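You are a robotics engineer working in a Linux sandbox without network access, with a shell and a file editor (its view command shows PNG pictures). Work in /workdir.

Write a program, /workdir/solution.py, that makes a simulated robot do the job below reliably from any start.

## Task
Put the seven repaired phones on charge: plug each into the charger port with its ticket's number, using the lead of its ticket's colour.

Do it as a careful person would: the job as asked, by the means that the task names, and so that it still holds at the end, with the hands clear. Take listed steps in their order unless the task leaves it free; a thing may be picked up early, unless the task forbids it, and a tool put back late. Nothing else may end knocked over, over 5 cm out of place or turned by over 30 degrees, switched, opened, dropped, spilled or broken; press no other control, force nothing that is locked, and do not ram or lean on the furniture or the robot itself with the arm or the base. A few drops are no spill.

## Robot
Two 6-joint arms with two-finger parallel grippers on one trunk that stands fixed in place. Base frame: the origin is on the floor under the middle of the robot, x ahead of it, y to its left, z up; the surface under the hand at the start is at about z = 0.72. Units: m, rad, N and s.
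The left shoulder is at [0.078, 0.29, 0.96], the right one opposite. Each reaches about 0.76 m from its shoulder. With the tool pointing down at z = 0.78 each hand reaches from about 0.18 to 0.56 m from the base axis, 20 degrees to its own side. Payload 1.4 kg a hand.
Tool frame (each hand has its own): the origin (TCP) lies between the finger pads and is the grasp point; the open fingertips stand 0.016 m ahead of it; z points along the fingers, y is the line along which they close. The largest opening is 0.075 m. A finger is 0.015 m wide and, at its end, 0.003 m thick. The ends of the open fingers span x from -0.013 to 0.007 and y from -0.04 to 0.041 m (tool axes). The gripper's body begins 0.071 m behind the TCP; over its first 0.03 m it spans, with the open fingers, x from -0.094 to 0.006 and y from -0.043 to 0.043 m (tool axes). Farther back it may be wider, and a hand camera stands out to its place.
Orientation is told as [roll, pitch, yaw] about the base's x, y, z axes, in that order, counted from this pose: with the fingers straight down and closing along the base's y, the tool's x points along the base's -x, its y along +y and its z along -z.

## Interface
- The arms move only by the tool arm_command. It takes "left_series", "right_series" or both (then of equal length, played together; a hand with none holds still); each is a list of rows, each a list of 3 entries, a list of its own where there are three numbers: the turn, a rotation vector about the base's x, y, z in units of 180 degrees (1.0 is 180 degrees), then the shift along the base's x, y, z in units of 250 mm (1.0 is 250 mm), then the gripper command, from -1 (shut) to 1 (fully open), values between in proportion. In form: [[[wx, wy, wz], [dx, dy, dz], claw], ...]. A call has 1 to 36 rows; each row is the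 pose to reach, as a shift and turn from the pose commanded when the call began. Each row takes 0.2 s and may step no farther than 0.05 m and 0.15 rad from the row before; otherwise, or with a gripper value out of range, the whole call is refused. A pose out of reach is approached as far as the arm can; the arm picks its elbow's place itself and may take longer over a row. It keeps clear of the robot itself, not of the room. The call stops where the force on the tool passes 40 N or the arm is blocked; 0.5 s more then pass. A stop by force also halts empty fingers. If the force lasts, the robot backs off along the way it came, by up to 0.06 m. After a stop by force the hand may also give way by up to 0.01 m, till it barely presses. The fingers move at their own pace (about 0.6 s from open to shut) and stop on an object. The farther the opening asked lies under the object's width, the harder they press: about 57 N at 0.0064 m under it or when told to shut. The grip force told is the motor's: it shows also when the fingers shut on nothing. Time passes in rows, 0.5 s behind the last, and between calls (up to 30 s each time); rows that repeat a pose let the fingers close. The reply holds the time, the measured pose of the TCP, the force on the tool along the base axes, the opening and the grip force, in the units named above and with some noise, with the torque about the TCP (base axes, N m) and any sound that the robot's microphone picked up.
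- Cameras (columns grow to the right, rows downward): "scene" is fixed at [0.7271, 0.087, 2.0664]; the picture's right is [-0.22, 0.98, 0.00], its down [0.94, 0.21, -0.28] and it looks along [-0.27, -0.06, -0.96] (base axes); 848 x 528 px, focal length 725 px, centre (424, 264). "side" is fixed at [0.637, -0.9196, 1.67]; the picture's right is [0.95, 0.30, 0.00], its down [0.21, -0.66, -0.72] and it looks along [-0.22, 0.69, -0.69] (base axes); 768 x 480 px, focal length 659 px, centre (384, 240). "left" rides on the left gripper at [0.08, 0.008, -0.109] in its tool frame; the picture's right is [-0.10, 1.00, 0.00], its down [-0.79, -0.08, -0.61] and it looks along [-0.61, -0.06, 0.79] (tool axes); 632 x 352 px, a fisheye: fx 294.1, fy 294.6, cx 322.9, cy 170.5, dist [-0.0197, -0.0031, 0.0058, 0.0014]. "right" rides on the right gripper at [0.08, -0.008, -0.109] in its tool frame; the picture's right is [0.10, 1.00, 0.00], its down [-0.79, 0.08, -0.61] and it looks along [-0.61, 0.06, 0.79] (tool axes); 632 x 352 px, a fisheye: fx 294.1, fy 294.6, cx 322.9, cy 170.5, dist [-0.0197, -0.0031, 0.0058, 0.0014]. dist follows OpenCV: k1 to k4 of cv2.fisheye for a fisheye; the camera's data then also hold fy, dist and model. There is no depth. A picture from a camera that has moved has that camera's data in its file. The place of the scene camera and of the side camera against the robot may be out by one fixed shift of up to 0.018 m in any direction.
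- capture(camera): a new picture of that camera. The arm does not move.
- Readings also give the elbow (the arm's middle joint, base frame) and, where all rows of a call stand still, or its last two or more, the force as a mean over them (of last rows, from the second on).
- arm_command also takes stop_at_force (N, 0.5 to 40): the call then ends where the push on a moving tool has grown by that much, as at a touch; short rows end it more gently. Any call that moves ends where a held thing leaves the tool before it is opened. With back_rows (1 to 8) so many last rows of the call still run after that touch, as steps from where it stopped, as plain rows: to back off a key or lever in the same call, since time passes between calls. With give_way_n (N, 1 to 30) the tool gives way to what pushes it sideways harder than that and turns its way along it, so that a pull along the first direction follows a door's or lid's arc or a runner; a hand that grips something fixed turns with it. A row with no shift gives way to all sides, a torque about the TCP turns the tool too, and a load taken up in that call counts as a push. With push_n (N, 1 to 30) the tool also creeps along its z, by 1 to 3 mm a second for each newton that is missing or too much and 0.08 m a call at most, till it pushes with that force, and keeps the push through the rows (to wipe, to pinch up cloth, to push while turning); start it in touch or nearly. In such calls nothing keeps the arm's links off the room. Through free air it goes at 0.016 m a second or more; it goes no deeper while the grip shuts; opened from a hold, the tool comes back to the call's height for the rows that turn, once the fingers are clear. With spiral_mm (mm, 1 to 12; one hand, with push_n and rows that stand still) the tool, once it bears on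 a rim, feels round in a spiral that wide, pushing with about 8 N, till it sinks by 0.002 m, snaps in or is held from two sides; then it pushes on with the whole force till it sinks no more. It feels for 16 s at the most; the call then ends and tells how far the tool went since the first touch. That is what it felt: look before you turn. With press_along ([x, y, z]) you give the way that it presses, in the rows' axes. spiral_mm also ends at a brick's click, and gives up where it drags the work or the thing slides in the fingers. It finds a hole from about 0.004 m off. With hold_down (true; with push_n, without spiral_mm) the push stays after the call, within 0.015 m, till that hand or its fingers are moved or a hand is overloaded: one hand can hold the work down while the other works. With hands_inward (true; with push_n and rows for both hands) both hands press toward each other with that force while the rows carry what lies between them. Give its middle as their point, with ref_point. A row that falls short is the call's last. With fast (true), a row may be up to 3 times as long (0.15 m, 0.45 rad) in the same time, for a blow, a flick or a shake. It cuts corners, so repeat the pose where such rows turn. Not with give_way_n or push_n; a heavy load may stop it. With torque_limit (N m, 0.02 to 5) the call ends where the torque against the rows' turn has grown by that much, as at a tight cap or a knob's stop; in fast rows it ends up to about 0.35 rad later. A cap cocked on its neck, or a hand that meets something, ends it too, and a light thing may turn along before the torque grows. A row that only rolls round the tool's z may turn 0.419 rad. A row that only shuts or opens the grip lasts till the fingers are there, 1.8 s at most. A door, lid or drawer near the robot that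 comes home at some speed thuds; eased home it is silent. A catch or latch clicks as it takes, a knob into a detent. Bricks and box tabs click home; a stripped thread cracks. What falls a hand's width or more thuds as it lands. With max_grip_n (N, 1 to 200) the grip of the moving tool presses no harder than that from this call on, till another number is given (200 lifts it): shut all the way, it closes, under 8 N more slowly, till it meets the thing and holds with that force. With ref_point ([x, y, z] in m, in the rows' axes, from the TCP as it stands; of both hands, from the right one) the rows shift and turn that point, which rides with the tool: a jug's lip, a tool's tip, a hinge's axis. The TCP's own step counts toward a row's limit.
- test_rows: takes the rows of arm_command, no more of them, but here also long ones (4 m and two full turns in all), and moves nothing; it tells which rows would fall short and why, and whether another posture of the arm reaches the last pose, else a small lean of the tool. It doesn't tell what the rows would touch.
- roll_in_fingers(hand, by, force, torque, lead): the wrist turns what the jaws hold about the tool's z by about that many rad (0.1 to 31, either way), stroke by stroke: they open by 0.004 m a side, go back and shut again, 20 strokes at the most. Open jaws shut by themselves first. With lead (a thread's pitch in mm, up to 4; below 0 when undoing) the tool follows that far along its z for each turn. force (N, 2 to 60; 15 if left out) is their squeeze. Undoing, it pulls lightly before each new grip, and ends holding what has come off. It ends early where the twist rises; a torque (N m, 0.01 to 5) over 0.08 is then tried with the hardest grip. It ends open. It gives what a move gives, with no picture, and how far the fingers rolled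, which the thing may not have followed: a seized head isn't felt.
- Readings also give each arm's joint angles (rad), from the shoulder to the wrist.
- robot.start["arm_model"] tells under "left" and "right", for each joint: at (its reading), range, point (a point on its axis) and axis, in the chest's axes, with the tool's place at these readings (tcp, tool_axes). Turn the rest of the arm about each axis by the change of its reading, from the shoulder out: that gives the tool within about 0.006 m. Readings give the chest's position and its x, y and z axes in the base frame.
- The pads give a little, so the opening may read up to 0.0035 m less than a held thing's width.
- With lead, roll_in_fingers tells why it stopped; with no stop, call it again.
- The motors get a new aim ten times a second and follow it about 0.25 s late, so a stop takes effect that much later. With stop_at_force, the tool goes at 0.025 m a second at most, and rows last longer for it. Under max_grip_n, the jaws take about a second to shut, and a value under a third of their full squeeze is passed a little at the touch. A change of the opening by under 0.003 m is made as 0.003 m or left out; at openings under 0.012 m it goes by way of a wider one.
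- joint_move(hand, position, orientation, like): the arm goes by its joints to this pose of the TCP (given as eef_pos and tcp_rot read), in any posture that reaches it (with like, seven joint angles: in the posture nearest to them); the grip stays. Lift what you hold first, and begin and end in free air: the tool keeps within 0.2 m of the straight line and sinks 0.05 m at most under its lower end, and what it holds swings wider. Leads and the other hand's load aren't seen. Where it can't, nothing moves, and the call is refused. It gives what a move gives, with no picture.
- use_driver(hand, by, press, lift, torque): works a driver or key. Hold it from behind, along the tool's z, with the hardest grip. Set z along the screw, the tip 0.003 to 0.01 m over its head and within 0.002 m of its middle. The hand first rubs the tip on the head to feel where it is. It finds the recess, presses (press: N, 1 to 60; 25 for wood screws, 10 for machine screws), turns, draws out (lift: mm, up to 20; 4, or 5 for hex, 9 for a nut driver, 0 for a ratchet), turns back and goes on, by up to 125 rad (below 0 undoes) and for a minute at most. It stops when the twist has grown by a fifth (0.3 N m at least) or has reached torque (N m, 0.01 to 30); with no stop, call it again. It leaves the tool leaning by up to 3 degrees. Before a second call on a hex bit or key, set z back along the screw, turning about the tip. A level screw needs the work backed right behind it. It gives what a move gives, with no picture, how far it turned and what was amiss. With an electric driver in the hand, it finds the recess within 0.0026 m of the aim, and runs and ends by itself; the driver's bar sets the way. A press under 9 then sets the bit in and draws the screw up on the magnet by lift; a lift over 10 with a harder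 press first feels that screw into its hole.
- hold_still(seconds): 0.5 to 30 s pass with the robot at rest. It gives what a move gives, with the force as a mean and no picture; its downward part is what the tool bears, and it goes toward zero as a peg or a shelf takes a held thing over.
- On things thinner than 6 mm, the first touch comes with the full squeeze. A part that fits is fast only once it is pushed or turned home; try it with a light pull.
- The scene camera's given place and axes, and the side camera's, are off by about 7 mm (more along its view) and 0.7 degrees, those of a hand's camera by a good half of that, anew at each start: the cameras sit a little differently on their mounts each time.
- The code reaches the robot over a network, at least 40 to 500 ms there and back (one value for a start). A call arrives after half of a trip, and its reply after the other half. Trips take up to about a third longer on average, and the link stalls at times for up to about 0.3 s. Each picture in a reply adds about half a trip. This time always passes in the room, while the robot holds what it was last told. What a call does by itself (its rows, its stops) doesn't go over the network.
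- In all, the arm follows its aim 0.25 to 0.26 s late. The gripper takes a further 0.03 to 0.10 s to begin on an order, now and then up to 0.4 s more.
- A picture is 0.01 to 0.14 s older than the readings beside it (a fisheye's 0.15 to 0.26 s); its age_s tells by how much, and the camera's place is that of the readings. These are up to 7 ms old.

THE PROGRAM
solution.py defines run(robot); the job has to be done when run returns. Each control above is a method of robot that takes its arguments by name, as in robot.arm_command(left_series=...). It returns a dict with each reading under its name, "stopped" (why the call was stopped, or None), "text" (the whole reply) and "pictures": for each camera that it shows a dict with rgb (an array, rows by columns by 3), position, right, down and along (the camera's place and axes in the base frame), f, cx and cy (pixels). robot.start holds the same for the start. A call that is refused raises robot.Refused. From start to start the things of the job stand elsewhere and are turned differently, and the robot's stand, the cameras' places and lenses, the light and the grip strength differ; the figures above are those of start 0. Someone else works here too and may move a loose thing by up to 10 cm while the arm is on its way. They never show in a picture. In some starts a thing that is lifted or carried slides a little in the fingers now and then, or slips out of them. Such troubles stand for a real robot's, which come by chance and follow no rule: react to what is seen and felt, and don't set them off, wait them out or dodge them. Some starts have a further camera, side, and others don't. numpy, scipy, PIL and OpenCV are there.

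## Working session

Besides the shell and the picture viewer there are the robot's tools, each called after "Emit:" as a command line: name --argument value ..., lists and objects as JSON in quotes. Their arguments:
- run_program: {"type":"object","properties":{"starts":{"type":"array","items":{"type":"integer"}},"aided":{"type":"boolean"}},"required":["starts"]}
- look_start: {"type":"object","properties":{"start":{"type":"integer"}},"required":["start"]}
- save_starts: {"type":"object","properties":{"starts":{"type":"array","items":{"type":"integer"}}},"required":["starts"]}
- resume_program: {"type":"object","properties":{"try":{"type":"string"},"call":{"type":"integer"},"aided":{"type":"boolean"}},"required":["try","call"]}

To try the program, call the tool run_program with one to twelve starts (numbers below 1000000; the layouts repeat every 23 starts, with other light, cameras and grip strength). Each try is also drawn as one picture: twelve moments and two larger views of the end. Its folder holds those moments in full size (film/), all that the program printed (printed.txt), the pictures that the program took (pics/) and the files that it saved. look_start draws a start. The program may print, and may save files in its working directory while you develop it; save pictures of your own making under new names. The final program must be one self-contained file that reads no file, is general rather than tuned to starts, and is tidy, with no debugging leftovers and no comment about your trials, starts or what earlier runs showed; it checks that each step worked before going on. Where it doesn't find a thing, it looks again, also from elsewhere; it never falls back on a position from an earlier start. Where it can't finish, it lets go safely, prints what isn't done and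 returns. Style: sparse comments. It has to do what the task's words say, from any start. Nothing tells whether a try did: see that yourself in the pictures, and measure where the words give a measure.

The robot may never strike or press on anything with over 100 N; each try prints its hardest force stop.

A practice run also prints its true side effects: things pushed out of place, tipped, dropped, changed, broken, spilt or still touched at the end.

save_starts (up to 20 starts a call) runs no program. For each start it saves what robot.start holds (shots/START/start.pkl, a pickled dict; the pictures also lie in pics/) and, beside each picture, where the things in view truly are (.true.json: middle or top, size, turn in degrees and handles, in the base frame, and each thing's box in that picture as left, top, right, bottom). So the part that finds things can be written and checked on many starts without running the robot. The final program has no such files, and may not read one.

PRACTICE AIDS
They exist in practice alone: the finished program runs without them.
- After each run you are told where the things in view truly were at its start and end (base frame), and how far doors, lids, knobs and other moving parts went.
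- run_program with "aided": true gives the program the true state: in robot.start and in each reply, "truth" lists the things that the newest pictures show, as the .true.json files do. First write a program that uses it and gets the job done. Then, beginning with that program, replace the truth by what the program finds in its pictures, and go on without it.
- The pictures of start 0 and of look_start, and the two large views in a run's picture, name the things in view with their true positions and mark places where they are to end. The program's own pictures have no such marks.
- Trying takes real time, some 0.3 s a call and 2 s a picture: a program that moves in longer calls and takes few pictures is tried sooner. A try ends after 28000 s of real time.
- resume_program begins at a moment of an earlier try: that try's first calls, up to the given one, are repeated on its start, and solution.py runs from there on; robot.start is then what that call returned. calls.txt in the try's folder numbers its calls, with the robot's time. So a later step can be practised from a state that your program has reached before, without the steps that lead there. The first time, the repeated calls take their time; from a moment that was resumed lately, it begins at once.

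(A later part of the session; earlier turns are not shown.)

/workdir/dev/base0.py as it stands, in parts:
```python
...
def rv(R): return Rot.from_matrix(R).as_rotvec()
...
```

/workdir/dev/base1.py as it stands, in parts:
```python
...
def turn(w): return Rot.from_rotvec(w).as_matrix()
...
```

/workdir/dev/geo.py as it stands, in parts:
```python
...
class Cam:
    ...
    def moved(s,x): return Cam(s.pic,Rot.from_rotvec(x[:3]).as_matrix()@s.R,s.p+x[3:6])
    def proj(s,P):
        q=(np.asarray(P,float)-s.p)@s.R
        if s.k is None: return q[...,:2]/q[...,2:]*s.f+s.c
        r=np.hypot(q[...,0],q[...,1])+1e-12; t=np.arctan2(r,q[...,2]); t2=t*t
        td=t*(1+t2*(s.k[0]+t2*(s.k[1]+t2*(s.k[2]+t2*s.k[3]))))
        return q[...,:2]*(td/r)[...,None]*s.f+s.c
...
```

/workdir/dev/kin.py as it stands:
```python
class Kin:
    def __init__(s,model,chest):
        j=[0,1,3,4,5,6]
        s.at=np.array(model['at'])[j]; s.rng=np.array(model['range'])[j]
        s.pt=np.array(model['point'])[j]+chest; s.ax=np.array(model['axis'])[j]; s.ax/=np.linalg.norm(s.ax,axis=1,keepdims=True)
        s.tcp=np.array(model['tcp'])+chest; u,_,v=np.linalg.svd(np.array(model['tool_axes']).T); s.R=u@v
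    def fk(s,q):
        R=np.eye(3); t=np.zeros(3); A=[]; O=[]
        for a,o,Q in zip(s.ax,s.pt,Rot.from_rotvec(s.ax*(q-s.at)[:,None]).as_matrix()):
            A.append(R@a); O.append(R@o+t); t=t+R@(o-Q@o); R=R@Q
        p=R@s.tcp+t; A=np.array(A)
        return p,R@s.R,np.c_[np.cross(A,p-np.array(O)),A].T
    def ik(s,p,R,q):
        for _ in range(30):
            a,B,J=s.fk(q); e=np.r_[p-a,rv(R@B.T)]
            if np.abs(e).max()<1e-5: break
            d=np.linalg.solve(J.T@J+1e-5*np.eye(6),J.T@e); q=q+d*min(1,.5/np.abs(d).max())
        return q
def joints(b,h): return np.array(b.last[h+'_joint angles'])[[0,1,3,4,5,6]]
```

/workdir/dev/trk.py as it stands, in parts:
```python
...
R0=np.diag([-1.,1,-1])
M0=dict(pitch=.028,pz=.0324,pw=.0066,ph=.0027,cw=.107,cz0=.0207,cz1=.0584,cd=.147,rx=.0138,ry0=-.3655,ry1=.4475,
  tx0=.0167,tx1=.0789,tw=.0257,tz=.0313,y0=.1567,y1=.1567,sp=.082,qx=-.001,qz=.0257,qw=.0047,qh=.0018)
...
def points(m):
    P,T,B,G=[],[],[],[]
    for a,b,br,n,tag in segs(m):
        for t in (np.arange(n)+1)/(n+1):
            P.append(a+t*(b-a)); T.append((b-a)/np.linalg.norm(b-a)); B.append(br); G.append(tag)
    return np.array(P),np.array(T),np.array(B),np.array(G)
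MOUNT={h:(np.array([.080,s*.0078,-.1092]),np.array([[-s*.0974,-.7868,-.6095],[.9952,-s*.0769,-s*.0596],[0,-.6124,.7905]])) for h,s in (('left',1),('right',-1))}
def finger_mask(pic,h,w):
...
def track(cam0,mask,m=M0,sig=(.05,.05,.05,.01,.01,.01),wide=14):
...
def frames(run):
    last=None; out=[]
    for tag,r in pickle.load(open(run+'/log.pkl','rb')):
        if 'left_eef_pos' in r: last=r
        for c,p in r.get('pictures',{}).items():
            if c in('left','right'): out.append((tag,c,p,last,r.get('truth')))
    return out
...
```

View /workdir/v/b.png

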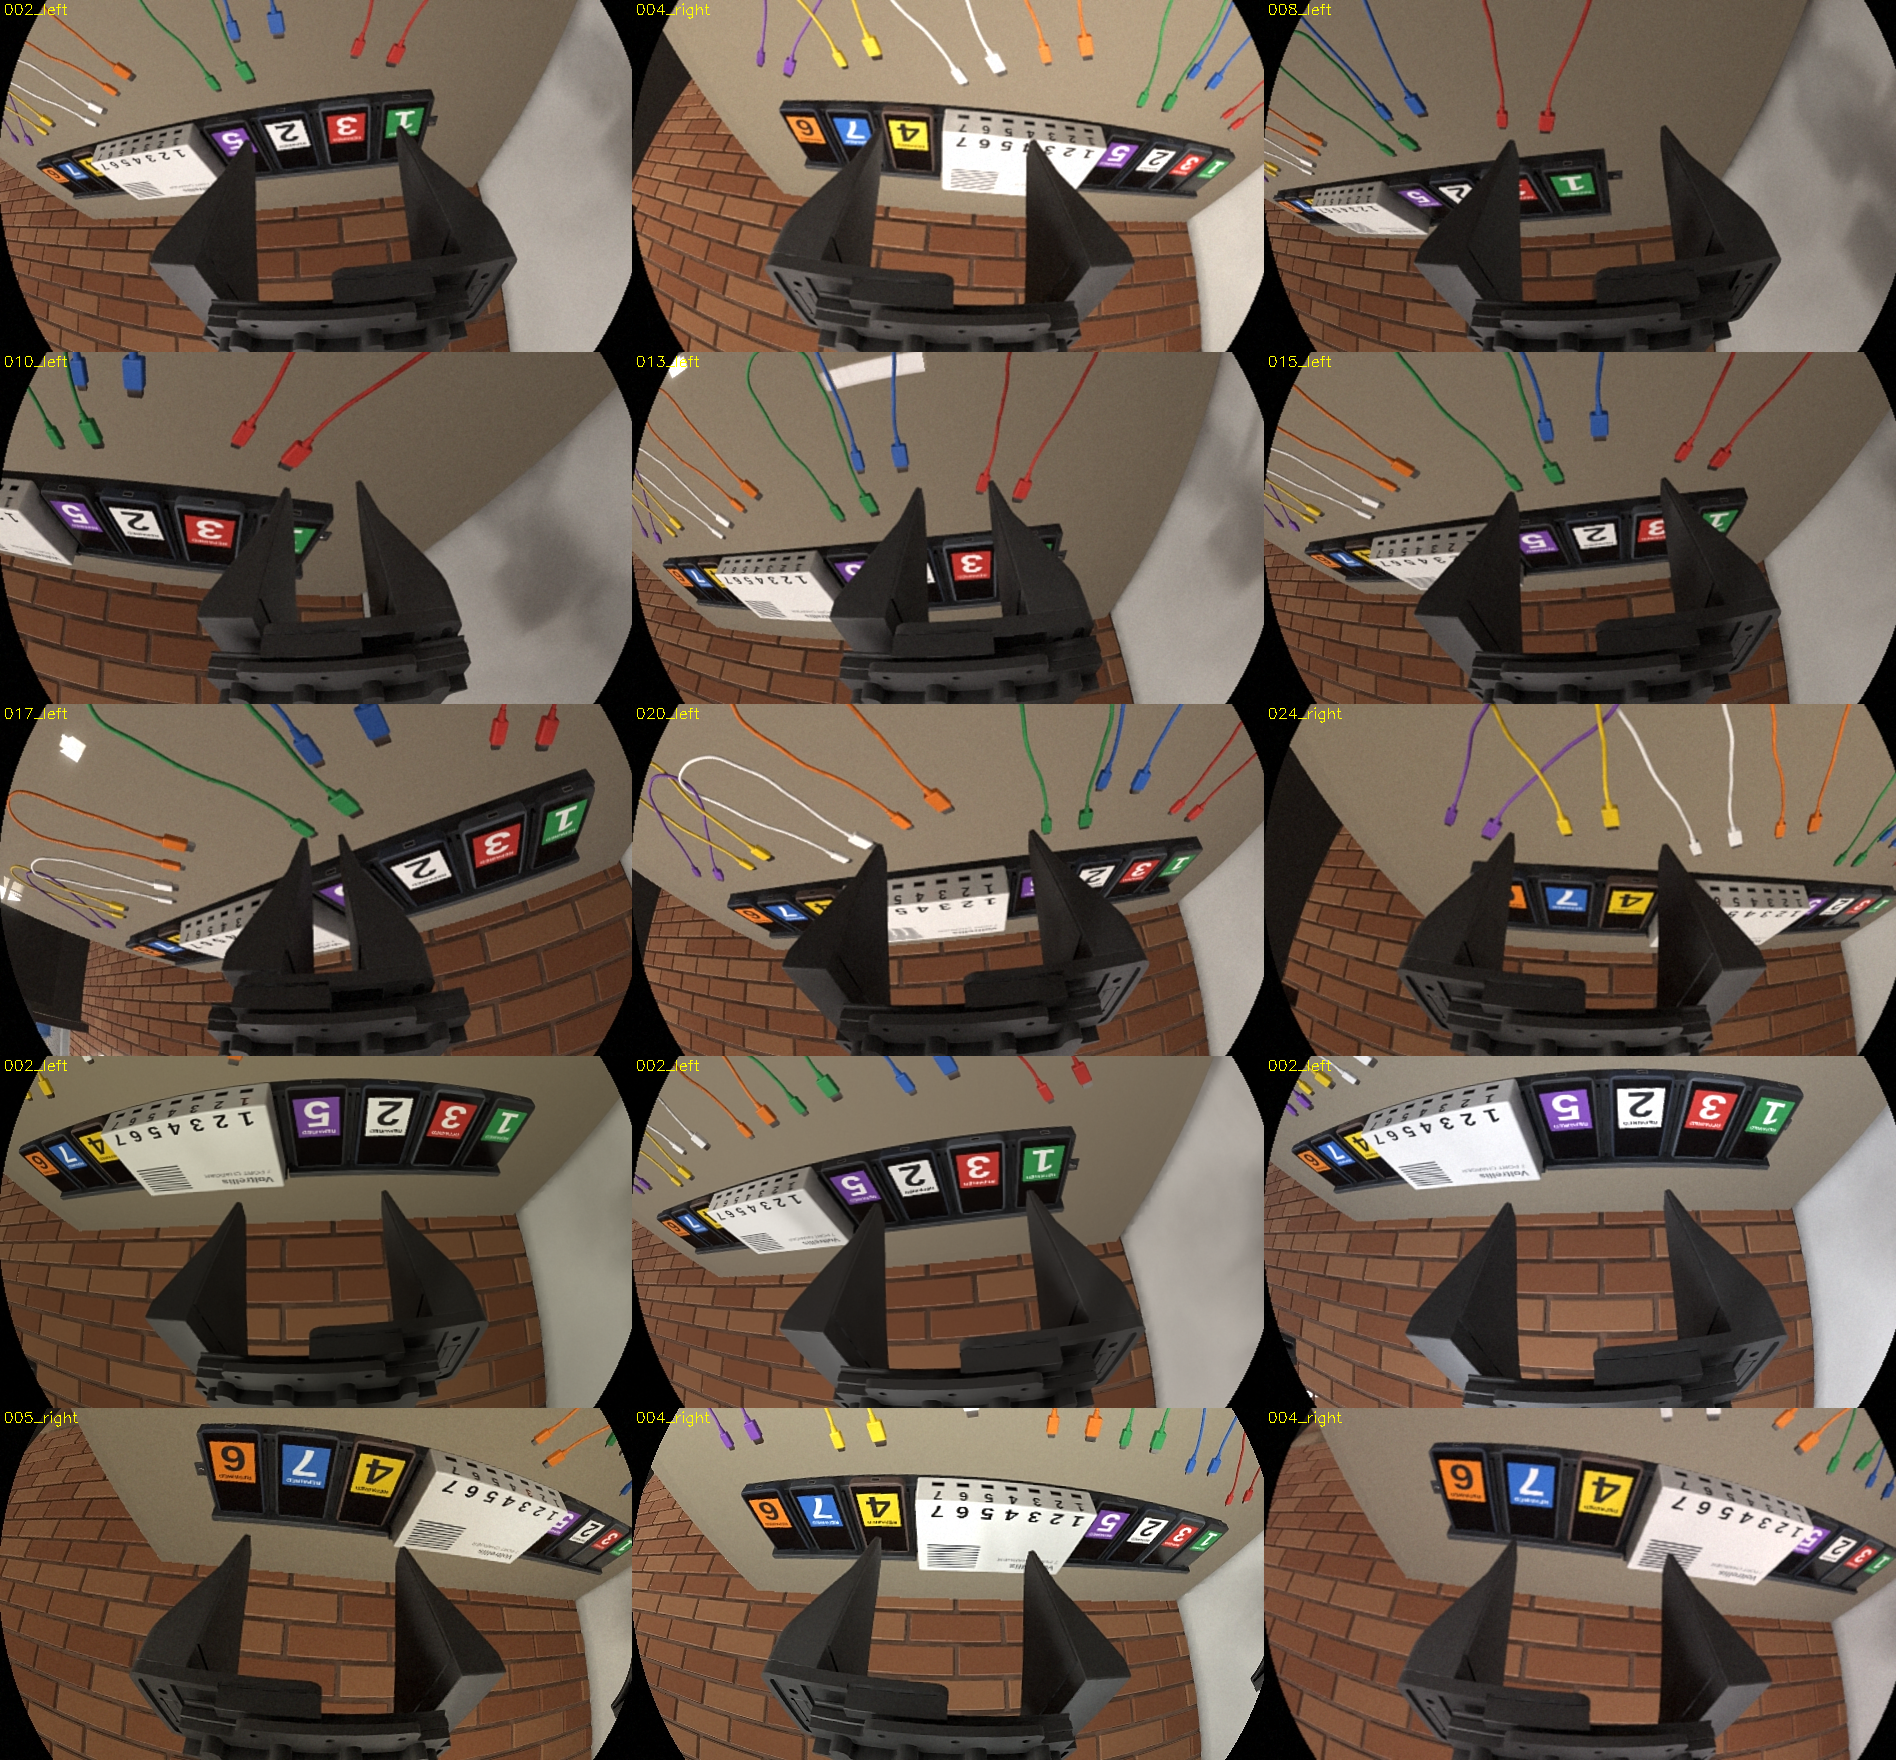

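```bash
cd /workdir; cat > dev/lock0.py <<'E'
from trk import *
import time
exec(open('dev/kin.py').read()); rv=lambda R: Rot.from_matrix(R).as_rotvec(); turn=lambda w: Rot.from_rotvec(w).as_matrix()
def template(res):
    x,y=np.meshgrid(np.arange(-.06,.17,res),np.arange(-.42,.5,res),indexing='ij'); t=np.zeros(x.shape,np.float32)
    t[(x<-.02)]=.5; t[(x>.0)&(x<.14)&(y>-.36)&(y<.44)]=-1; t[(abs(y)<.14)&(x>-.02)]=0; t[(abs(y)<.09)&(x>.01)&(x<.15)]=1
    t[(x>-.02)&(x<.12)&((y<-.38)|(y>.46))]=.5
    for i in range(7):
        c=.1567+(3-i)*.082 if i<4 else -.1567-(i-4)*.082
        t[(x>.017)&(x<.079)&(abs(y-c)<.026)]=1
    return t
def lock(pic,mask):
    c0=Cam(pic); v=pic['rgb'].max(2).astype(np.float32); lv=np.log(v+8); lo,hi=np.percentile(lv[:150][~mask[:150]],[8,60])
    b=np.tanh((lv-(lo+hi)/2)*4)*~mask; b=cv2.GaussianBlur(b.astype(np.float32),(0,0),1.5)
    res=.008; T=template(res); out=[]
    u,w=np.meshgrid(np.arange(.25,.95,res),np.arange(-.85,.85,res),indexing='ij')
    for yaw in np.radians(np.arange(-20,21,4)):
        Q=turn([0,0,yaw]); P=np.stack([u,w,0*u+.75],-1)@Q.T
        for a in np.radians([-6,-3,0,3,6]):
            for e in np.radians([-6,-3,0,3,6]):
                c=c0.moved(np.r_[a,e,0,0,0,0]); uv=c.proj(P).astype(np.float32)
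                m=cv2.matchTemplate(cv2.remap(b,uv[...,0],uv[...,1],cv2.INTER_LINEAR),T,cv2.TM_CCORR)
                _,s,_,(j,i)=cv2.minMaxLoc(m); o=Q@[u[i,j]+.06,w[i,j]+.42,.72]
                out.append((s,a,e,yaw,o,Cam(pic,Q.T@c.R,Q.T@(c.p-o))))
    out.sort(key=lambda t:-t[0]); best=None
    for s,a,e,yaw,o,c in out[:4]:
        for k in range(2): c,x,info=track(c,mask,sig=(.06,.06,.06,.03,.03,.02),wide=10 if k==0 else 0)
        g=((info['w']>.2)&(abs(info['res'])<.8)).sum()
        if best is None or g>best[0]: best=(g,len(info['w']),c,info,np.degrees([a,e,yaw]))
    return best
if __name__=='__main__':
    L={}
    for st in range(12):
        F=frames('runs/011_start%d'%st)
        for tag,h,pic,rd,_ in F[:2]:
            t=time.time(); mask=finger_mask(pic,h,rd[h+'_gripper_width']); g,n,c,info,ae=lock(pic,mask)
            c0=Cam(pic); Q=c0.R@c.R.T; Rt=Rot.from_euler('xyz',rd[h+'_tcp_rot']).as_matrix()@R0
            yaw=rv(Q)[2]; o=c0.p-turn([0,0,yaw])@c.p
            print(st,h,g,n,ae,np.degrees(rv(Q)).round(1),o.round(3),'mount',(Rt.T@(c0.p-rd[h+'_eef_pos'])*1000).round(1),np.degrees(rv(MOUNT[h][1].T@Rt.T@c0.R)).round(1),round(pic['f']),round(pic['cx']),round(pic['cy']),'%.1fs'%(time.time()-t))
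            L[st,h]=(c.R,c.p)
    pickle.dump(L,open('dev/locks.pkl','wb'))
E
python3 dev/lock0.py
```

```text
0 left 260 265 [ 0. -3.  4.] [-0.4  0.3  2.5] [ 0.507 -0.054  0.715] mount [  80.2    8.  -109.7] [ 0.   0.2 -0.1] 294 323 170 0.5s
0 right 283 299 [ 0. -3.  0.] [-2.4  0.8 -2.6] [ 0.496 -0.069  0.717] mount [  81.1   -7.2 -109.3] [-0.1  0.1 -0. ] 294 323 170 0.5s
1 left 201 226 [ 0. -3. -4.] [ 0.3  1.7 -3.8] [0.44  0.027 0.719] mount [  80.3    7.9 -109.6] [ 0.  -0.1  0.1] 294 323 170 0.5s
1 right 175 199 [ 0.  0. -4.] [ 0.3  1.6 -1.5] [0.447 0.033 0.719] mount [  81.1   -6.6 -109.3] [-0.  -0.1  0. ] 294 323 170 0.4s
2 left 248 257 [3. 3. 0.] [-1.7 -4.7  1. ] [ 0.542 -0.009  0.72 ] mount [  80.5    8.1 -109.4] [ 0.1 -0.  -0.1] 294 323 170 0.4s
2 right 246 271 [-3.  0.  0.] [ 2.3 -3.6 -3. ] [ 0.542 -0.021  0.707] mount [  80.6   -7.1 -109.2] [0.1 0.  0. ] 294 323 170 0.4s
3 left 168 200 [3. 6. 4.] [-4.7 -0.7  1.5] [ 0.444 -0.054  0.725] mount [  79.8    7.5 -109.7] [-0.  0.  0.] 294 323 170 0.4s
3 right 184 230 [ 0.  0. -4.] [ 1.5  0.1 -0.9] [ 0.434 -0.066  0.72 ] mount [  80.5   -9.  -109. ] [-0.1 -0.  -0.1] 294 323 170 0.5s
4 left 249 257 [0. 3. 4.] [-0.8 -3.3  2.5] [ 0.504 -0.111  0.719] mount [  80.     7.5 -109.5] [-0.   0.1 -0.1] 294 323 170 0.5s
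4 right 307 335 [3. 0. 0.] [-2.4 -1.   1.2] [ 0.49  -0.113  0.717] mount [  79.4   -8.5 -108.8] [ 0.   0.  -0.1] 294 323 170 0.5s
5 left 280 291 [ 0. -3.  0.] [0.2 1.8 0.9] [0.484 0.042 0.721] mount [  80.8    8.5 -109.5] [ 0.1  0.  -0.1] 294 323 170 0.5s
5 right 251 270 [ 3.  3. -4.] [-1.3  0.4 -0.2] [0.496 0.035 0.722] mount [  81.    -7.1 -109.1] [ 0.1  0.  -0.1] 294 323 170 0.5s
6 left 239 260 [0. 3. 0.] [-0.4 -1.9 -1.5] [ 0.528 -0.165  0.719] mount [  80.     8.  -109.4] [-0.1  0.1  0.1] 294 323 170 0.5s
6 right 296 322 [-3.  0.  0.] [ 1.7 -2.8 -2.4] [ 0.543 -0.171  0.707] mount [  79.4   -7.8 -108.4] [-0.1  0.  -0. ] 294 323 170 0.5s
7 left 238 246 [0. 3. 4.] [-1.2 -2.3  1.6] [ 0.547 -0.109  0.714] mount [  79.7    7.9 -109.6] [-0.  -0.1 -0. ] 294 323 170 0.4s
7 right 293 320 [-3.  3.  4.] [ 2.2 -4.7  3.1] [ 0.525 -0.1    0.711] mount [  79.3   -8.6 -108.9] [-0.  -0.  -0.1] 294 323 170 0.5s
8 left 247 259 [3. 3. 4.] [-2.9 -3.5  4.4] [ 0.547 -0.002  0.715] mount [  80.1    8.  -109.4] [0.1 0.1 0.1] 294 323 170 0.5s
8 right 253 273 [3. 3. 0.] [-1.9 -2.5  1.6] [ 0.534 -0.01   0.71 ] mount [  79.6   -6.9 -108.8] [0.1 0.1 0. ] 294 323 170 0.4s
9 left 203 218 [-3. -3.  0.] [3.1 4.7 0. ] [ 0.446 -0.006  0.727] mount [  79.8    7.9 -109.7] [-0.1  0.   0. ] 294 323 170 0.4s
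9 right 171 212 [-3.  3.  0.] [ 1.4 -3.3 -2.2] [ 0.443 -0.014  0.72 ] mount [  79.4   -9.  -108.3] [-0.2 -0.1  0.2] 294 323 170 0.4s
10 left 262 277 [0. 0. 0.] [1.3 0.3 0.3] [ 0.483 -0.012  0.728] mount [  79.8    7.5 -109.5] [-0.  -0.  -0.1] 294 323 170 0.4s
10 right 265 285 [ 0.  0. -4.] [ 0.2 -0.4 -2. ] [ 0.5   -0.02   0.724] mount [  79.2   -8.7 -108.6] [ 0.1 -0.  -0.1] 294 323 170 0.4s
11 left 246 252 [0. 0. 0.] [ 1.1 -2.2 -0.6] [ 0.535 -0.065  0.716] mount [  79.8    8.1 -109.3] [0.1 0.  0. ] 294 323 170 0.5s
11 right 264 292 [-6.  0.  0.] [ 4.2 -3.7 -1.1] [ 0.531 -0.065  0.711] mount [  79.2   -6.5 -108.3] [-0.1  0.2  0. ] 294 323 170 0.5s
```

```bash
cd /workdir; cat > dev/em0.py <<'E'
from lock0 import *
def H(R,p): T=np.eye(4); T[:3,:3]=R; T[:3,3]=p; return T
def X(v): return H(turn(v[:3]),v[3:6])
class Model:
    # rack yaw,x,y,z | per arm: 6 offsets, 6 mount
    def __init__(s,start):
        s.K={h:Kin(start['arm_model'][h],np.array([0,0,.9602])) for h in ('left','right')}
        s.x=np.zeros(28); s.x[1]=.5; s.x0=s.x.copy(); s.sig=np.r_[.3,.2,.2,.004,([.025]*6+[.007]*3+[.003]*3)*2]; s.obs=[]
    def pred(s,x,h,q,Tc):
        a=x[4:16] if h=='left' else x[16:28]; K=s.K[h]
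        p,R,_=K.fk(q); p2,R2,_=K.fk(q+a[:6])
        return np.linalg.inv(H(turn([0,0,x[0]]),[x[1],x[2],.72+x[3]]))@H(R2,p2)@np.linalg.inv(H(R,p))@Tc@X(a[6:])
    def err(s,x,o):
        h,q,Tc,Tm,W=o; T=s.pred(x,h,q,Tc); return np.r_[rv(Tm[:3,:3]@T[:3,:3].T),Tm[:3,3]-T[:3,3]]
    def fit(s):
        s.x=least_squares(lambda x:np.concatenate([(x-s.x0)/s.sig]+[o[4]@s.err(x,o) for o in s.obs]),s.x,x_scale=s.sig,max_nfev=4).x
if __name__=='__main__':
  L=pickle.load(open('dev/locks.pkl','rb')); ALL=[]
  for st in range(12):
    F=frames('runs/011_start%d'%st); m=Model(pickle.load(open('shots/%d/start.pkl'%st,'rb'))); pe=[]; gs=[]; mo=[]
    for k,(tag,h,pic,rd,tru) in enumerate(F):
        c0=Cam(pic); Tc=H(c0.R,c0.p); q=np.array(rd[h+'_joint angles'])[[0,1,3,4,5,6]]; mask=finger_mask(pic,h,rd[h+'_gripper_width'])
        T=H(*L[st,h]) if k<2 else m.pred(m.x,h,q,Tc)
        c,x,info=track(Cam(pic,T[:3,:3],T[:3,3]),mask,sig=(.03,)*3+(.01,)*3,wide=12 if k>=2 else 0)
        C=np.linalg.inv(info['H'])+np.diag([.002]*3+[.0007]*3)**2
        m.obs.append((h,q,Tc,H(c.R,c.p),np.linalg.cholesky(np.linalg.inv(C)).T)); m.fit(); pe.append(x)
        gs.append(((info['w']>.2)&(abs(info['res'])<.8)).mean()); ALL.append((st,k,h,c.R,c.p,q,Tc,m.obs[-1][4]))
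        Rt=Rot.from_euler('xyz',rd[h+'_tcp_rot']).as_matrix()@R0
        if h=='right': mo.append(Rt.T@(c0.p-rd[h+'_eef_pos'])*1000)
    E=np.array([m.err(m.x,o) for o in m.obs]); u=[57.3]*3+[1e3]*3
    print(st,'good',np.round(min(gs),2),'pred max',(np.abs(pe[2:]).max(0)*u).round(1),'res',(E.std(0)*u).round(2),'rack',m.x[:4].round(3),np.std(mo,0).round(1),pic['f'],pic['cx'])
    print('     ',np.degrees(m.x[4:13]).round(1),(m.x[13:16]*1e3).round(1),np.degrees(m.x[16:25]).round(1),(m.x[25:]*1e3).round(1))
  pickle.dump(ALL,open('dev/all011.pkl','wb'))
E
time python3 dev/em0.py
```

```text
0 good 0.84 pred max [0.3 0.8 0.3 2.7 3.9 2.8] res [0.1  0.36 0.14 1.02 0.67 1.24] rack [ 0.008  0.497 -0.057 -0.006] [0.2 0.3 0.1] 294.1 322.9
      [-0.9  0.5  0.3 -1.2 -1.  -2.6  0.1  0.1  0.4] [-0.5  1.2 -3.8] [-0.6  1.  -0.  -2.8 -3.2 -2.3 -0.   0.1 -0.1] [-1.5  2.7 -0.2]
1 good 0.75 pred max [0.4 0.8 0.2 5.7 4.6 2.5] res [0.12 0.37 0.12 1.15 0.99 1.14] rack [-0.001  0.446  0.037 -0.003] [0.2 0.3 0.2] 294.1 322.9
      [ 0.2  0.1  0.1 -1.1  1.5  3.1  0.   0.5 -0.1] [ 4.1 -0.7 -5.8] [-0.1  0.3  0.1 -1.6 -0.  -1.5 -0.2  0.1 -0. ] [-1.   2.4  1.5]
2 good 0.88 pred max [0.3 0.6 0.3 3.3 1.3 3.5] res [0.1  0.31 0.11 0.93 0.52 1.96] rack [ 0.009  0.525 -0.009 -0.005] [0.4 0.3 0.2] 294.1 322.9
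      [-0.3  0.6  1.4  2.6 -0.3 -0.6  0.2 -0.1  0.1] [-3.3 -2.9 -0.2] [ 0.6  0.8  0.1  2.6 -0.4 -2.9 -0.1  0.  -0.3] [ 1.2  4.1 -2.6]
3 good 0.76 pred max [0.5 0.6 0.4 4.5 5.4 2.8] res [0.14 0.29 0.17 1.72 0.88 1.  ] rack [ 0.015  0.436 -0.056 -0.003] [0.2 0.2 0.3] 294.1 322.9
      [ 0.   0.6  0.5  1.4  3.  -1.6 -0.2  0.   0.6] [-7.1 -0.7  4.1] [ 1.   0.8  0.4 -0.8  0.7 -1.  -0.  -0.2 -0.3] [0.4 5.6 4.9]
4 good 0.8 pred max [0.5 0.5 0.4 3.3 4.3 2.7] res [0.12 0.22 0.15 0.97 1.1  0.7 ] rack [ 0.02   0.49  -0.104 -0.004] [0.2 0.3 0.2] 294.1 322.9
      [-1.5  0.7  0.7  1.8 -1.5 -2.4  0.1  0.   0.2] [2.2 0.1 1. ] [ 0.4  0.8 -0.  -0.4 -2.2  1.4  0.1 -0.2  0. ] [-0.7  1.7  0.4]
5 good 0.84 pred max [0.3 1.  0.3 2.5 5.2 3.9] res [0.13 0.39 0.12 1.07 0.56 1.54] rack [-0.007  0.497  0.034 -0.003] [0.2 0.3 0.3] 294.1 322.9
      [ 0.2  1.  -0.5 -2.2 -0.5 -1.2  0.4  0.3  0.3] [0.8 5.9 8.3] [-0.9  0.8  0.1 -1.4 -1.3 -0.1 -0.1  0.1  0. ] [ 1.1 -0.5 -3.1]
6 good 0.86 pred max [0.5 1.  0.4 3.7 2.8 5.5] res [0.11 0.32 0.14 1.36 1.   1.71] rack [ 0.003  0.536 -0.161 -0.007] [0.2 0.2 0.2] 294.1 322.9
      [-0.4  0.7  0.9  0.5 -0.2  1.2  0.2  0.2  0.2] [-1.8  0.9  3.4] [ 0.4  0.7  0.2  1.2  0.3 -2.1  0.5  0.3 -0.1] [ 1.9  3.1 -6.2]
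7 good 0.87 pred max [0.5 0.8 0.4 4.1 2.8 4.4] res [0.12 0.28 0.12 0.98 0.64 1.55] rack [-0.019  0.527 -0.123 -0.005] [0.3 0.3 0.3] 294.1 322.9
      [ 1.   0.8  0.5  0.7 -0.2 -1.5  0.3 -0.1  0.2] [-1.1  4.3 -0.5] [-0.5  1.   0.   4.1  2.2  2.9  0.2  0.1  0.5] [-1.4  3.1  2.3]
8 good 0.9 pred max [0.3 0.4 0.3 3.1 2.2 3.5] res [0.08 0.23 0.11 0.97 0.58 1.66] rack [ 0.014  0.532 -0.002 -0.005] [0.3 0.2 0.1] 294.1 322.9
      [-0.6  0.5  0.6  2.1  0.2 -4.4  0.2 -0.4  0. ] [3.  1.3 3.1] [ 0.6  0.6  0.   0.9 -1.2  2.4  0.2  0.3  0.3] [ 3.4  3.2 -2.4]
9 good 0.73 pred max [0.5 0.8 0.2 3.9 3.8 3.1] res [0.14 0.38 0.13 1.34 1.06 1.15] rack [-0.051  0.445 -0.034 -0.001] [0.2 0.5 0.2] 294.1 322.9
      [ 2.3  0.3  0.2 -5.4 -1.7  0.2 -0.3  0.2  0.1] [-0.1  0.1  2.9] [-3.5  0.7  0.4  2.  -1.1 -2.4  0.2 -0.  -0.1] [-2.3  1.9  1.8]
10 good 0.85 pred max [0.3 0.6 0.3 2.8 4.8 3.3] res [0.07 0.25 0.1  0.78 0.58 1.17] rack [ 0.004  0.492 -0.013  0.001] [0.3 0.4 0.2] 294.1 322.9
      [-0.8  0.4  0.3 -0.8 -1.8 -0.3 -0.4  0.1  0.2] [-1.1  2.3  9.5] [-0.1  0.4  0.4 -1.  -0.9 -1.9  0.3  0.  -0.2] [ 0.6 -0.8 -1.6]
11 good 0.84 pred max [0.4 0.7 0.3 3.1 2.9 3.8] res [0.1  0.33 0.11 1.27 0.86 1.76] rack [-0.005  0.53  -0.068 -0.005] [0.3 0.4 0.3] 294.1 322.9
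      [-0.4  0.6  0.9  0.8 -2.   0.8 -0.4  0.1  0.1] [-2.3  3.2  0.4] [ 0.4  0.9 -0.1  2.9  2.4 -1.4  0.4  0.1 -0.1] [0.6 4.6 4.6]
real	0m46.040s
user	0m44.516s
sys	0m0.490s
```

```bash
cd /workdir; cat > dev/ba1.py <<'E'
from em0 import *
import trk
ALL=pickle.load(open('dev/all011.pkl','rb')); FR={st:frames('runs/011_start%d'%st) for st in range(12)}
m=dict(M0); names=[k for k in m if k not in('pitch','ry0','ry1')]
cams={(a[0],a[1]):(a[3],a[4]) for a in ALL}
for it in range(3):
    P,T,B,G=points(m); dP=[(points({**m,k:m[k]+1e-5})[0]-P)/1e-5 for k in names]
    HH=np.eye(len(names))/.01**2; bb=np.zeros(len(names)); R=[]
    for (st,k),(Rc,pc) in cams.items():
        tag,h,pic,rd,_=FR[st][k]; mask=finger_mask(pic,h,rd[h+'_gripper_width'])
        c,x,i=track(Cam(pic,Rc,pc),mask,m,sig=(.05,)*3+(.02,)*3,wide=0); cams[st,k]=(c.R,c.p); ok=i['ok']; uv=c.proj(P[ok]); n=i['n']
        Jc=np.array([((c.moved(1e-5*d).proj(P[ok])-uv)*n).sum(1)/1e-5 for d in np.eye(6)]).T
        Jm=np.array([((c.proj(P[ok]+1e-5*d[ok])-uv)*n).sum(1)/1e-5 for d in dP]).T
        r=((i['e']-uv)*n).sum(1); w=i['w']/(1+(r/1.)**2)
        A=Jc.T@(Jc*w[:,None])+1e-3*np.eye(6); Bm=Jc.T@(Jm*w[:,None]); S=np.linalg.solve(A,np.c_[Bm,Jc.T@(w*r)])
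        HH+=Jm.T@(Jm*w[:,None])-Bm.T@S[:,:-1]; bb+=Jm.T@(w*r)-Bm.T@S[:,-1]
        R.append((st,k,np.where(ok)[0],r,w,uv,n))
    d=np.linalg.solve(HH,bb)
    for k,v in zip(names,d): m[k]+=v
    print({k:round(float(m[k])*1000,2) for k in m})
print(dict(zip(names,(np.sqrt(np.diag(np.linalg.inv(HH)))*300).round(2).tolist())))
idx=np.concatenate([r[2] for r in R]); r=np.concatenate([r[3] for r in R]); w=np.concatenate([r[4] for r in R]); st=np.concatenate([np.full(len(r[2]),r[0]) for r in R])
for g in np.unique(G):
    k=G[idx]==g; mu=np.average(r[k],weights=w[k]); print(g,k.sum(),'w %.2f mean %.2f sd %.2f'%(w[k].mean(),mu,np.sqrt(np.average((r[k]-mu)**2,weights=w[k]))),end=' | ')
print()
for g in ['t%d'%i for i in range(7)]:
    print(g,[ (round(np.average((r*B[idx,0])[k],weights=(w*abs(B[idx,0]))[k]),1),round(np.average((r*B[idx,1])[k],weights=(w*abs(B[idx,1]))[k]),1)) for k in [(G[idx]==g)&(st==s) for s in range(12)]].__repr__().replace('np.float64','').replace('(','').replace(')',''))
pickle.dump((m,cams,R),open('dev/ba1.pkl','wb'))
E
time python3 dev/ba1.py
```

```text
{'pitch': 28.0, 'pz': 31.34, 'pw': 6.73, 'ph': 2.85, 'cw': 107.29, 'cz0': 20.12, 'cz1': 58.18, 'cd': 148.37, 'rx': 13.96, 'ry0': -365.5, 'ry1': 447.5, 'tx0': 16.59, 'tx1': 79.45, 'tw': 25.45, 'tz': 31.35, 'y0': 157.07, 'y1': 156.91, 'sp': 81.73, 'qx': -0.83, 'qz': 25.09, 'qw': 4.34, 'qh': 1.23}
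{'pitch': 28.0, 'pz': 31.31, 'pw': 6.75, 'ph': 2.87, 'cw': 107.31, 'cz0': 20.13, 'cz1': 58.25, 'cd': 148.58, 'rx': 14.05, 'ry0': -365.5, 'ry1': 447.5, 'tx0': 16.58, 'tx1': 79.55, 'tw': 25.39, 'tz': 31.43, 'y0': 157.11, 'y1': 156.89, 'sp': 81.67, 'qx': -0.83, 'qz': 25.13, 'qw': 4.3, 'qh': 1.19}
{'pitch': 28.0, 'pz': 31.31, 'pw': 6.75, 'ph': 2.87, 'cw': 107.3, 'cz0': 20.14, 'cz1': 58.29, 'cd': 148.62, 'rx': 14.08, 'ry0': -365.5, 'ry1': 447.5, 'tx0': 16.58, 'tx1': 79.57, 'tw': 25.38, 'tz': 31.46, 'y0': 157.12, 'y1': 156.88, 'sp': 81.65, 'qx': -0.81, 'qz': 25.13, 'qw': 4.28, 'qh': 1.2}
{'pz': 0.04, 'pw': 0.01, 'ph': 0.01, 'cw': 0.03, 'cz0': 0.04, 'cz1': 0.05, 'cd': 0.1, 'rx': 0.05, 'tx0': 0.03, 'tx1': 0.05, 'tw': 0.01, 'tz': 0.04, 'y0': 0.04, 'y1': 0.04, 'sp': 0.02, 'qx': 0.1, 'qz': 0.09, 'qw': 0.03, 'qh': 0.02}
base 7801 w 0.98 mean -0.01 sd 0.15 | cb 3306 w 0.91 mean 0.02 sd 0.21 | cback 1115 w 0.82 mean 0.00 sd 0.21 | cs-1 478 w 0.69 mean 0.04 sd 0.41 | cs1 353 w 0.77 mean 0.14 sd 0.28 | ct-1 645 w 0.83 mean -0.07 sd 0.28 | ct1 471 w 0.84 mean 0.07 sd 0.25 | port 4022 w 0.96 mean 0.00 sd 0.20 | q0 2 w 0.90 mean -0.23 sd 0.16 | q1 32 w 0.95 mean 0.06 sd 0.18 | q2 66 w 0.92 mean -0.08 sd 0.17 | q3 56 w 0.93 mean -0.05 sd 0.14 | q4 69 w 0.92 mean 0.11 sd 0.18 | q5 48 w 0.96 mean -0.03 sd 0.18 | q6 11 w 0.96 mean -0.01 sd 0.19 | t0 3100 w 0.69 mean 0.20 sd 0.40 | t1 3120 w 0.81 mean 0.04 sd 0.44 | t2 3099 w 0.88 mean -0.18 sd 0.32 | t3 2603 w 0.87 mean 0.09 sd 0.36 | t4 2460 w 0.94 mean -0.10 sd 0.21 | t5 3096 w 0.93 mean 0.03 sd 0.25 | t6 3149 w 0.86 mean -0.14 sd 0.30 | 
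t0 [-0.0, -0.1, -0.1, -0.1, 0.0, -0.2, -0.0, -0.1, 0.0, -0.1, -0.0, -0.2, 0.0, -0.1, 0.1, -0.1, 0.0, -0.1, -0.0, -0.1, 0.0, -0.1, 0.1, -0.1]
t1 [-0.0, 0.2, -0.0, 0.2, 0.1, 0.1, -0.0, 0.2, -0.0, 0.2, -0.0, 0.1, -0.0, 0.2, -0.0, 0.2, -0.0, 0.1, -0.0, 0.2, -0.0, 0.2, 0.0, 0.2]
t2 [0.0, 0.0, 0.1, 0.0, 0.0, 0.0, 0.1, 0.0, 0.1, -0.0, 0.0, 0.1, -0.0, -0.0, 0.0, -0.0, -0.0, -0.0, 0.1, 0.0, 0.1, 0.1, 0.0, 0.0]
t3 [-0.0, -0.0, 0.0, -0.1, 0.0, -0.0, 0.0, -0.0, -0.0, -0.0, -0.0, 0.0, -0.1, -0.1, -0.0, -0.1, -0.1, -0.0, 0.0, -0.0, -0.0, -0.0, -0.0, -0.1]
t4 [-0.0, -0.1, 0.1, -0.0, 0.0, -0.1, 0.0, -0.0, 0.1, 0.0, 0.0, -0.1, -0.1, -0.1, -0.0, -0.0, -0.0, -0.1, 0.1, -0.0, 0.0, -0.0, -0.0, -0.1]
t5 [-0.1, -0.1, -0.0, -0.1, -0.1, -0.1, -0.0, -0.1, -0.0, -0.1, -0.1, -0.1, -0.0, 0.0, -0.0, -0.0, -0.1, -0.1, -0.0, -0.1, -0.0, -0.1, -0.0, -0.0]
t6 [0.0, 0.2, 0.1, 0.0, -0.0, 0.1, 0.1, 0.1, 0.1, 0.1, -0.0, 0.2, -0.1, 0.2, 0.0, 0.1, -0.1, 0.2, 0.1, 0.1, 0.1, 0.1, -0.0, 0.2]
real	0m12.754s
user	0m11.496s
sys	0m1.154s
```

```bash
cd /workdir; cat > dev/o1.py <<'E'
from em0 import *
m,cams,R=pickle.load(open('dev/ba1.pkl','rb')); FR={st:frames('runs/011_start%d'%st) for st in range(12)}
def comp(o,ex,ey,w,h,res,nrm,pw=6):
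    u,v=np.meshgrid(np.arange(w)*res,np.arange(h)*res); P=np.array(o)+u[...,None]*np.array(ex)+v[...,None]*np.array(ey)
    acc=0; W=1e-12
    for (st,k),(Rc,pc) in cams.items():
        tag,hd,pic,rd,_=FR[st][k]; c=Cam(pic,Rc,pc); mask=finger_mask(pic,hd,rd[hd+'_gripper_width'])
        uv=c.proj(P).astype(np.float32); d=pc-P; r=np.linalg.norm(d,axis=-1)
        wt=(np.clip(d@nrm/r,0,1)/r)**pw*(cv2.remap(1-mask.astype(np.float32),uv[...,0],uv[...,1],cv2.INTER_LINEAR)>.99)
        acc=acc+cv2.remap(pic['rgb'],uv[...,0],uv[...,1],cv2.INTER_CUBIC)*wt[...,None]; W=W+wt
    return (255*(acc/W[...,None]/255)**.6).astype(np.uint8)[:,:,::-1]
a=comp([.19,.48,.0314],[0,-1,0],[-1,0,0],1760,440,.0005,[0,0,1])
b=comp([-.0008,.45,.05],[0,-1,0],[0,0,-1],1760,240,.0002,[-1,0,0],10)
c=comp([-.0008,-.02,.05],[0,-1,0],[0,0,-1],1760,240,.0002,[-1,0,0],10)
cv2.imwrite('v/a.png',np.vstack([a,b,c]))
E
time python3 dev/o1.py
```

```text
real	0m33.724s
user	0m31.927s
sys	0m2.377s
```

View /workdir/v/a.png

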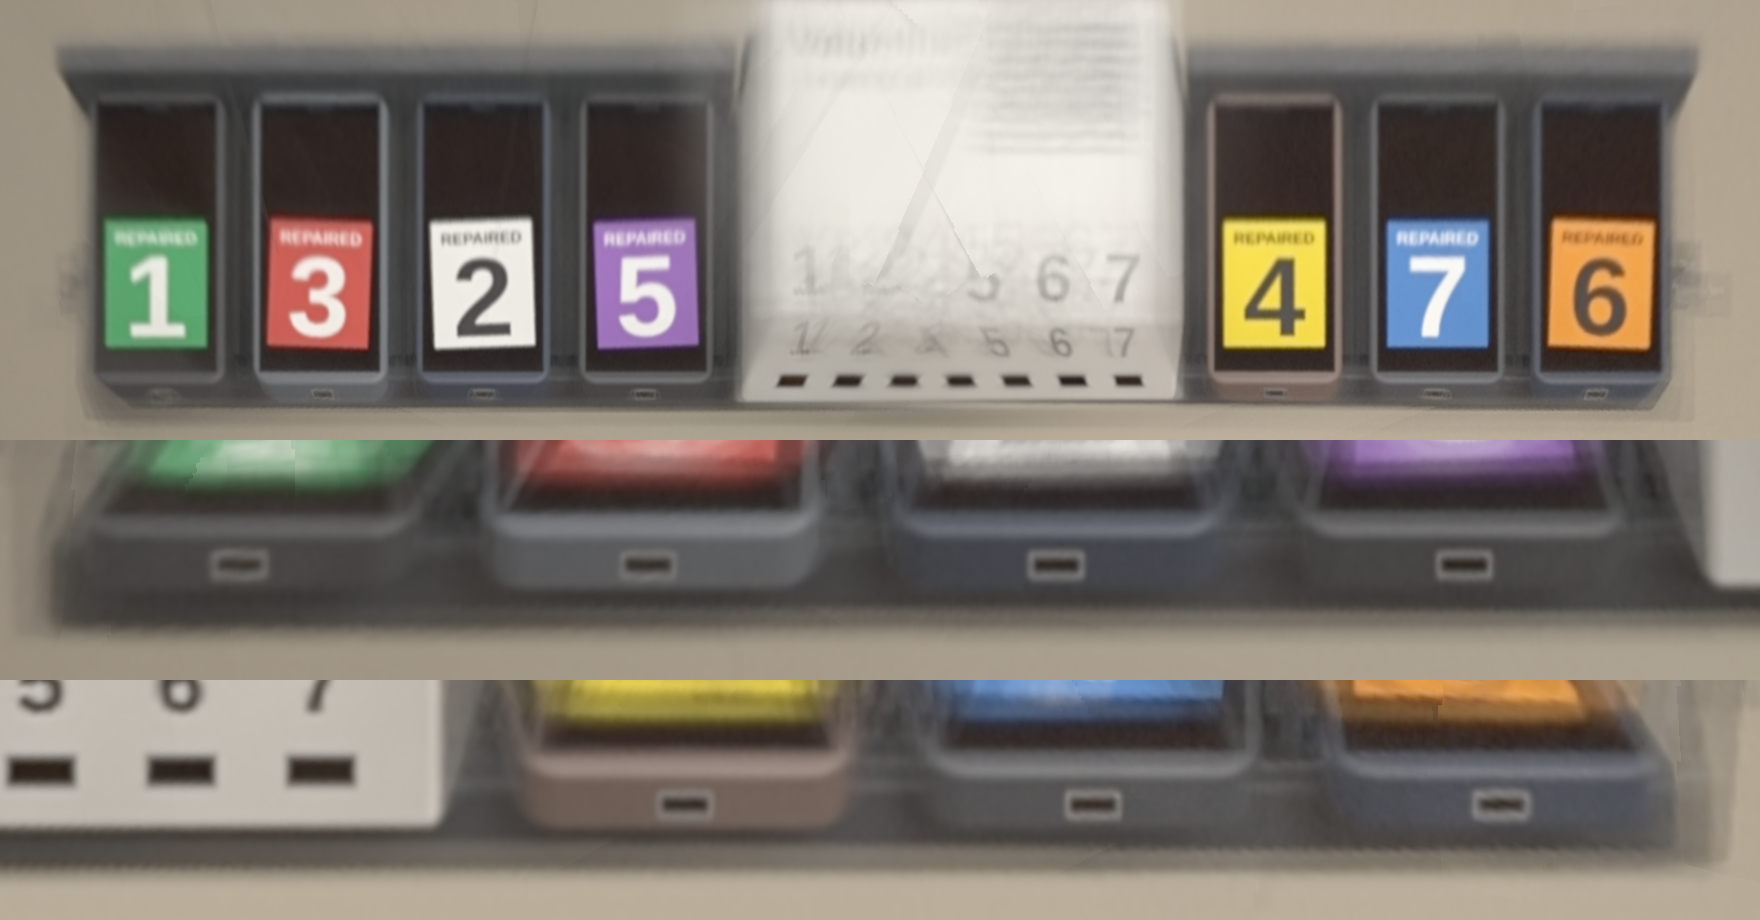

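```bash
cd /workdir; cat > dev/em1.py <<'E'
from em0 import *
m,cams,R=pickle.load(open('dev/ba1.pkl','rb')); ALL=pickle.load(open('dev/all011.pkl','rb'))
class M2(Model):
    def __init__(s,start):
        super().__init__(start); s.sig=np.r_[s.sig,[.1]*6,.01,[.01]*6]; s.x=np.r_[s.x,np.zeros(13)]; s.x0=s.x.copy()
    def pred(s,x,h,q,Tc):
        K=s.K[h]; p,R,J=K.fk(q); y=x.copy(); o=4 if h=='left' else 16
        g=-(J[2]+np.cross(J[3:].T,-.08*R[:,2])[:,2])
        y[o:o+6]+=x[28:34]*g; T=super().pred(y,h,q,Tc); T[:3,3]*=1+x[34]; return T
for st in range(12):
    start=pickle.load(open('shots/%d/start.pkl'%st,'rb')); out=[]
    for C in (Model,M2):
        M=C(start); M.obs=[(h,q,Tc,H(*cams[s,k]),W) for s,k,h,_,_,q,Tc,W in ALL if s==st]; M.fit(); M.fit()
        E=np.array([M.err(M.x,o) for o in M.obs]); u=[57.3]*3+[1e3]*3; out.append((E.std(0)*u).round(2))
    print(st,*out,M.x[28:35].round(3),M.x[3].round(4))
    if st<3: print((E*u)[:,1].round(2))
E
time python3 dev/em1.py
```

```text
0 [0.16 0.15 0.14 0.95 0.53 0.93] [0.12 0.13 0.16 0.6  0.68 0.45] [ 0.     0.072  0.056 -0.023  0.029 -0.002 -0.001] -0.0006
[-0.22 -0.08 -0.06 -0.18 -0.21 -0.08 -0.37 -0.15 -0.08 -0.4   0.02  0.05 -0.18 -0.22]
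1 [0.19 0.11 0.09 0.93 0.59 0.89] [0.16 0.12 0.11 0.63 0.6  0.51] [ 0.     0.061  0.021  0.001  0.065 -0.001 -0.001] 0.0008
[-0.19 -0.26  0.   -0.21 -0.13 -0.12 -0.19 -0.38 -0.02 -0.25 -0.23 -0.02 -0.39 -0.23]
2 [0.15 0.27 0.15 1.11 0.78 1.51] [0.12 0.29 0.16 0.98 0.76 1.44] [-0.     0.044  0.049 -0.028 -0.014 -0.001  0.004] 0.0004
[-0.34  0.03 -0.05 -0.58 -0.11 -0.42 -0.74 -0.38  0.23 -0.15  0.27  0.14 -0.4  -0.16]
3 [0.2  0.16 0.13 1.33 0.74 0.91] [0.18 0.15 0.14 0.99 0.85 0.7 ] [ 0.     0.039  0.019 -0.031  0.041 -0.001 -0.009] 0.0016
4 [0.17 0.15 0.16 1.28 0.97 1.12] [0.14 0.14 0.16 0.88 0.97 0.88] [-0.     0.064  0.097 -0.135  0.027 -0.007  0.005] 0.0006
5 [0.17 0.18 0.09 0.94 0.64 0.98] [0.13 0.19 0.1  0.69 0.6  0.89] [-0.     0.059  0.023 -0.032  0.015 -0.001  0.002] 0.0026
6 [0.11 0.27 0.15 1.45 1.02 1.67] [0.08 0.29 0.15 1.29 1.   1.53] [ 0.     0.036  0.027 -0.006  0.039 -0.001 -0.003] -0.0025
7 [0.18 0.18 0.15 0.88 0.66 0.87] [0.14 0.2  0.15 0.73 0.64 0.84] [ 0.     0.044  0.022 -0.008  0.022 -0.001  0.001] -0.0
8 [0.09 0.21 0.11 0.89 0.7  1.38] [0.07 0.22 0.11 0.83 0.63 1.31] [-0.     0.029  0.023  0.004  0.01   0.002  0.002] -0.0002
9 [0.18 0.16 0.12 0.94 0.81 0.92] [0.14 0.13 0.12 0.58 0.8  0.66] [ 0.     0.061  0.059 -0.077  0.031 -0.001 -0.002] 0.0034
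10 [0.15 0.09 0.1  0.83 0.59 0.65] [0.13 0.09 0.12 0.6  0.65 0.4 ] [ 0.     0.048  0.035 -0.06   0.03  -0.002 -0.002] 0.0054
11 [0.17 0.28 0.12 1.12 0.78 1.55] [0.16 0.29 0.13 1.04 0.82 1.34] [ 0.     0.038  0.063 -0.041  0.024 -0.    -0.002] -0.0008
real	0m33.761s
user	0m34.194s
sys	0m0.193s
```

```bash
cd /workdir; cat > dev/f1.py <<'E'
from trk import *
ims=[]
for st,h,lo,hi in ((7,'left',.07,.08),(7,'right',.03,.04),(5,'left',.03,.04),(3,'right',.01,.02)):
    F=[f for f in frames('runs/011_start%d'%st) if f[1]==h and lo<f[3][h+'_gripper_width']<hi]
    print([f[3][h+'_gripper_width'] for f in F])
    im=np.max([f[2]['rgb'] for f in F],0)[110:290,190:470,::-1]
    im=cv2.resize(im,None,fx=3.3,fy=3.3,interpolation=cv2.INTER_CUBIC); ims.append((255*(im/255.)**.55).astype(np.uint8))
cv2.imwrite('v/a.png',np.vstack([np.hstack(ims[:2]),np.hstack(ims[2:])]))
E
python3 dev/f1.py
```

```text
[0.0749, 0.0749, 0.0749, 0.0749]
[0.0339, 0.0339]
[0.0338, 0.0338]
[0.0152]
```

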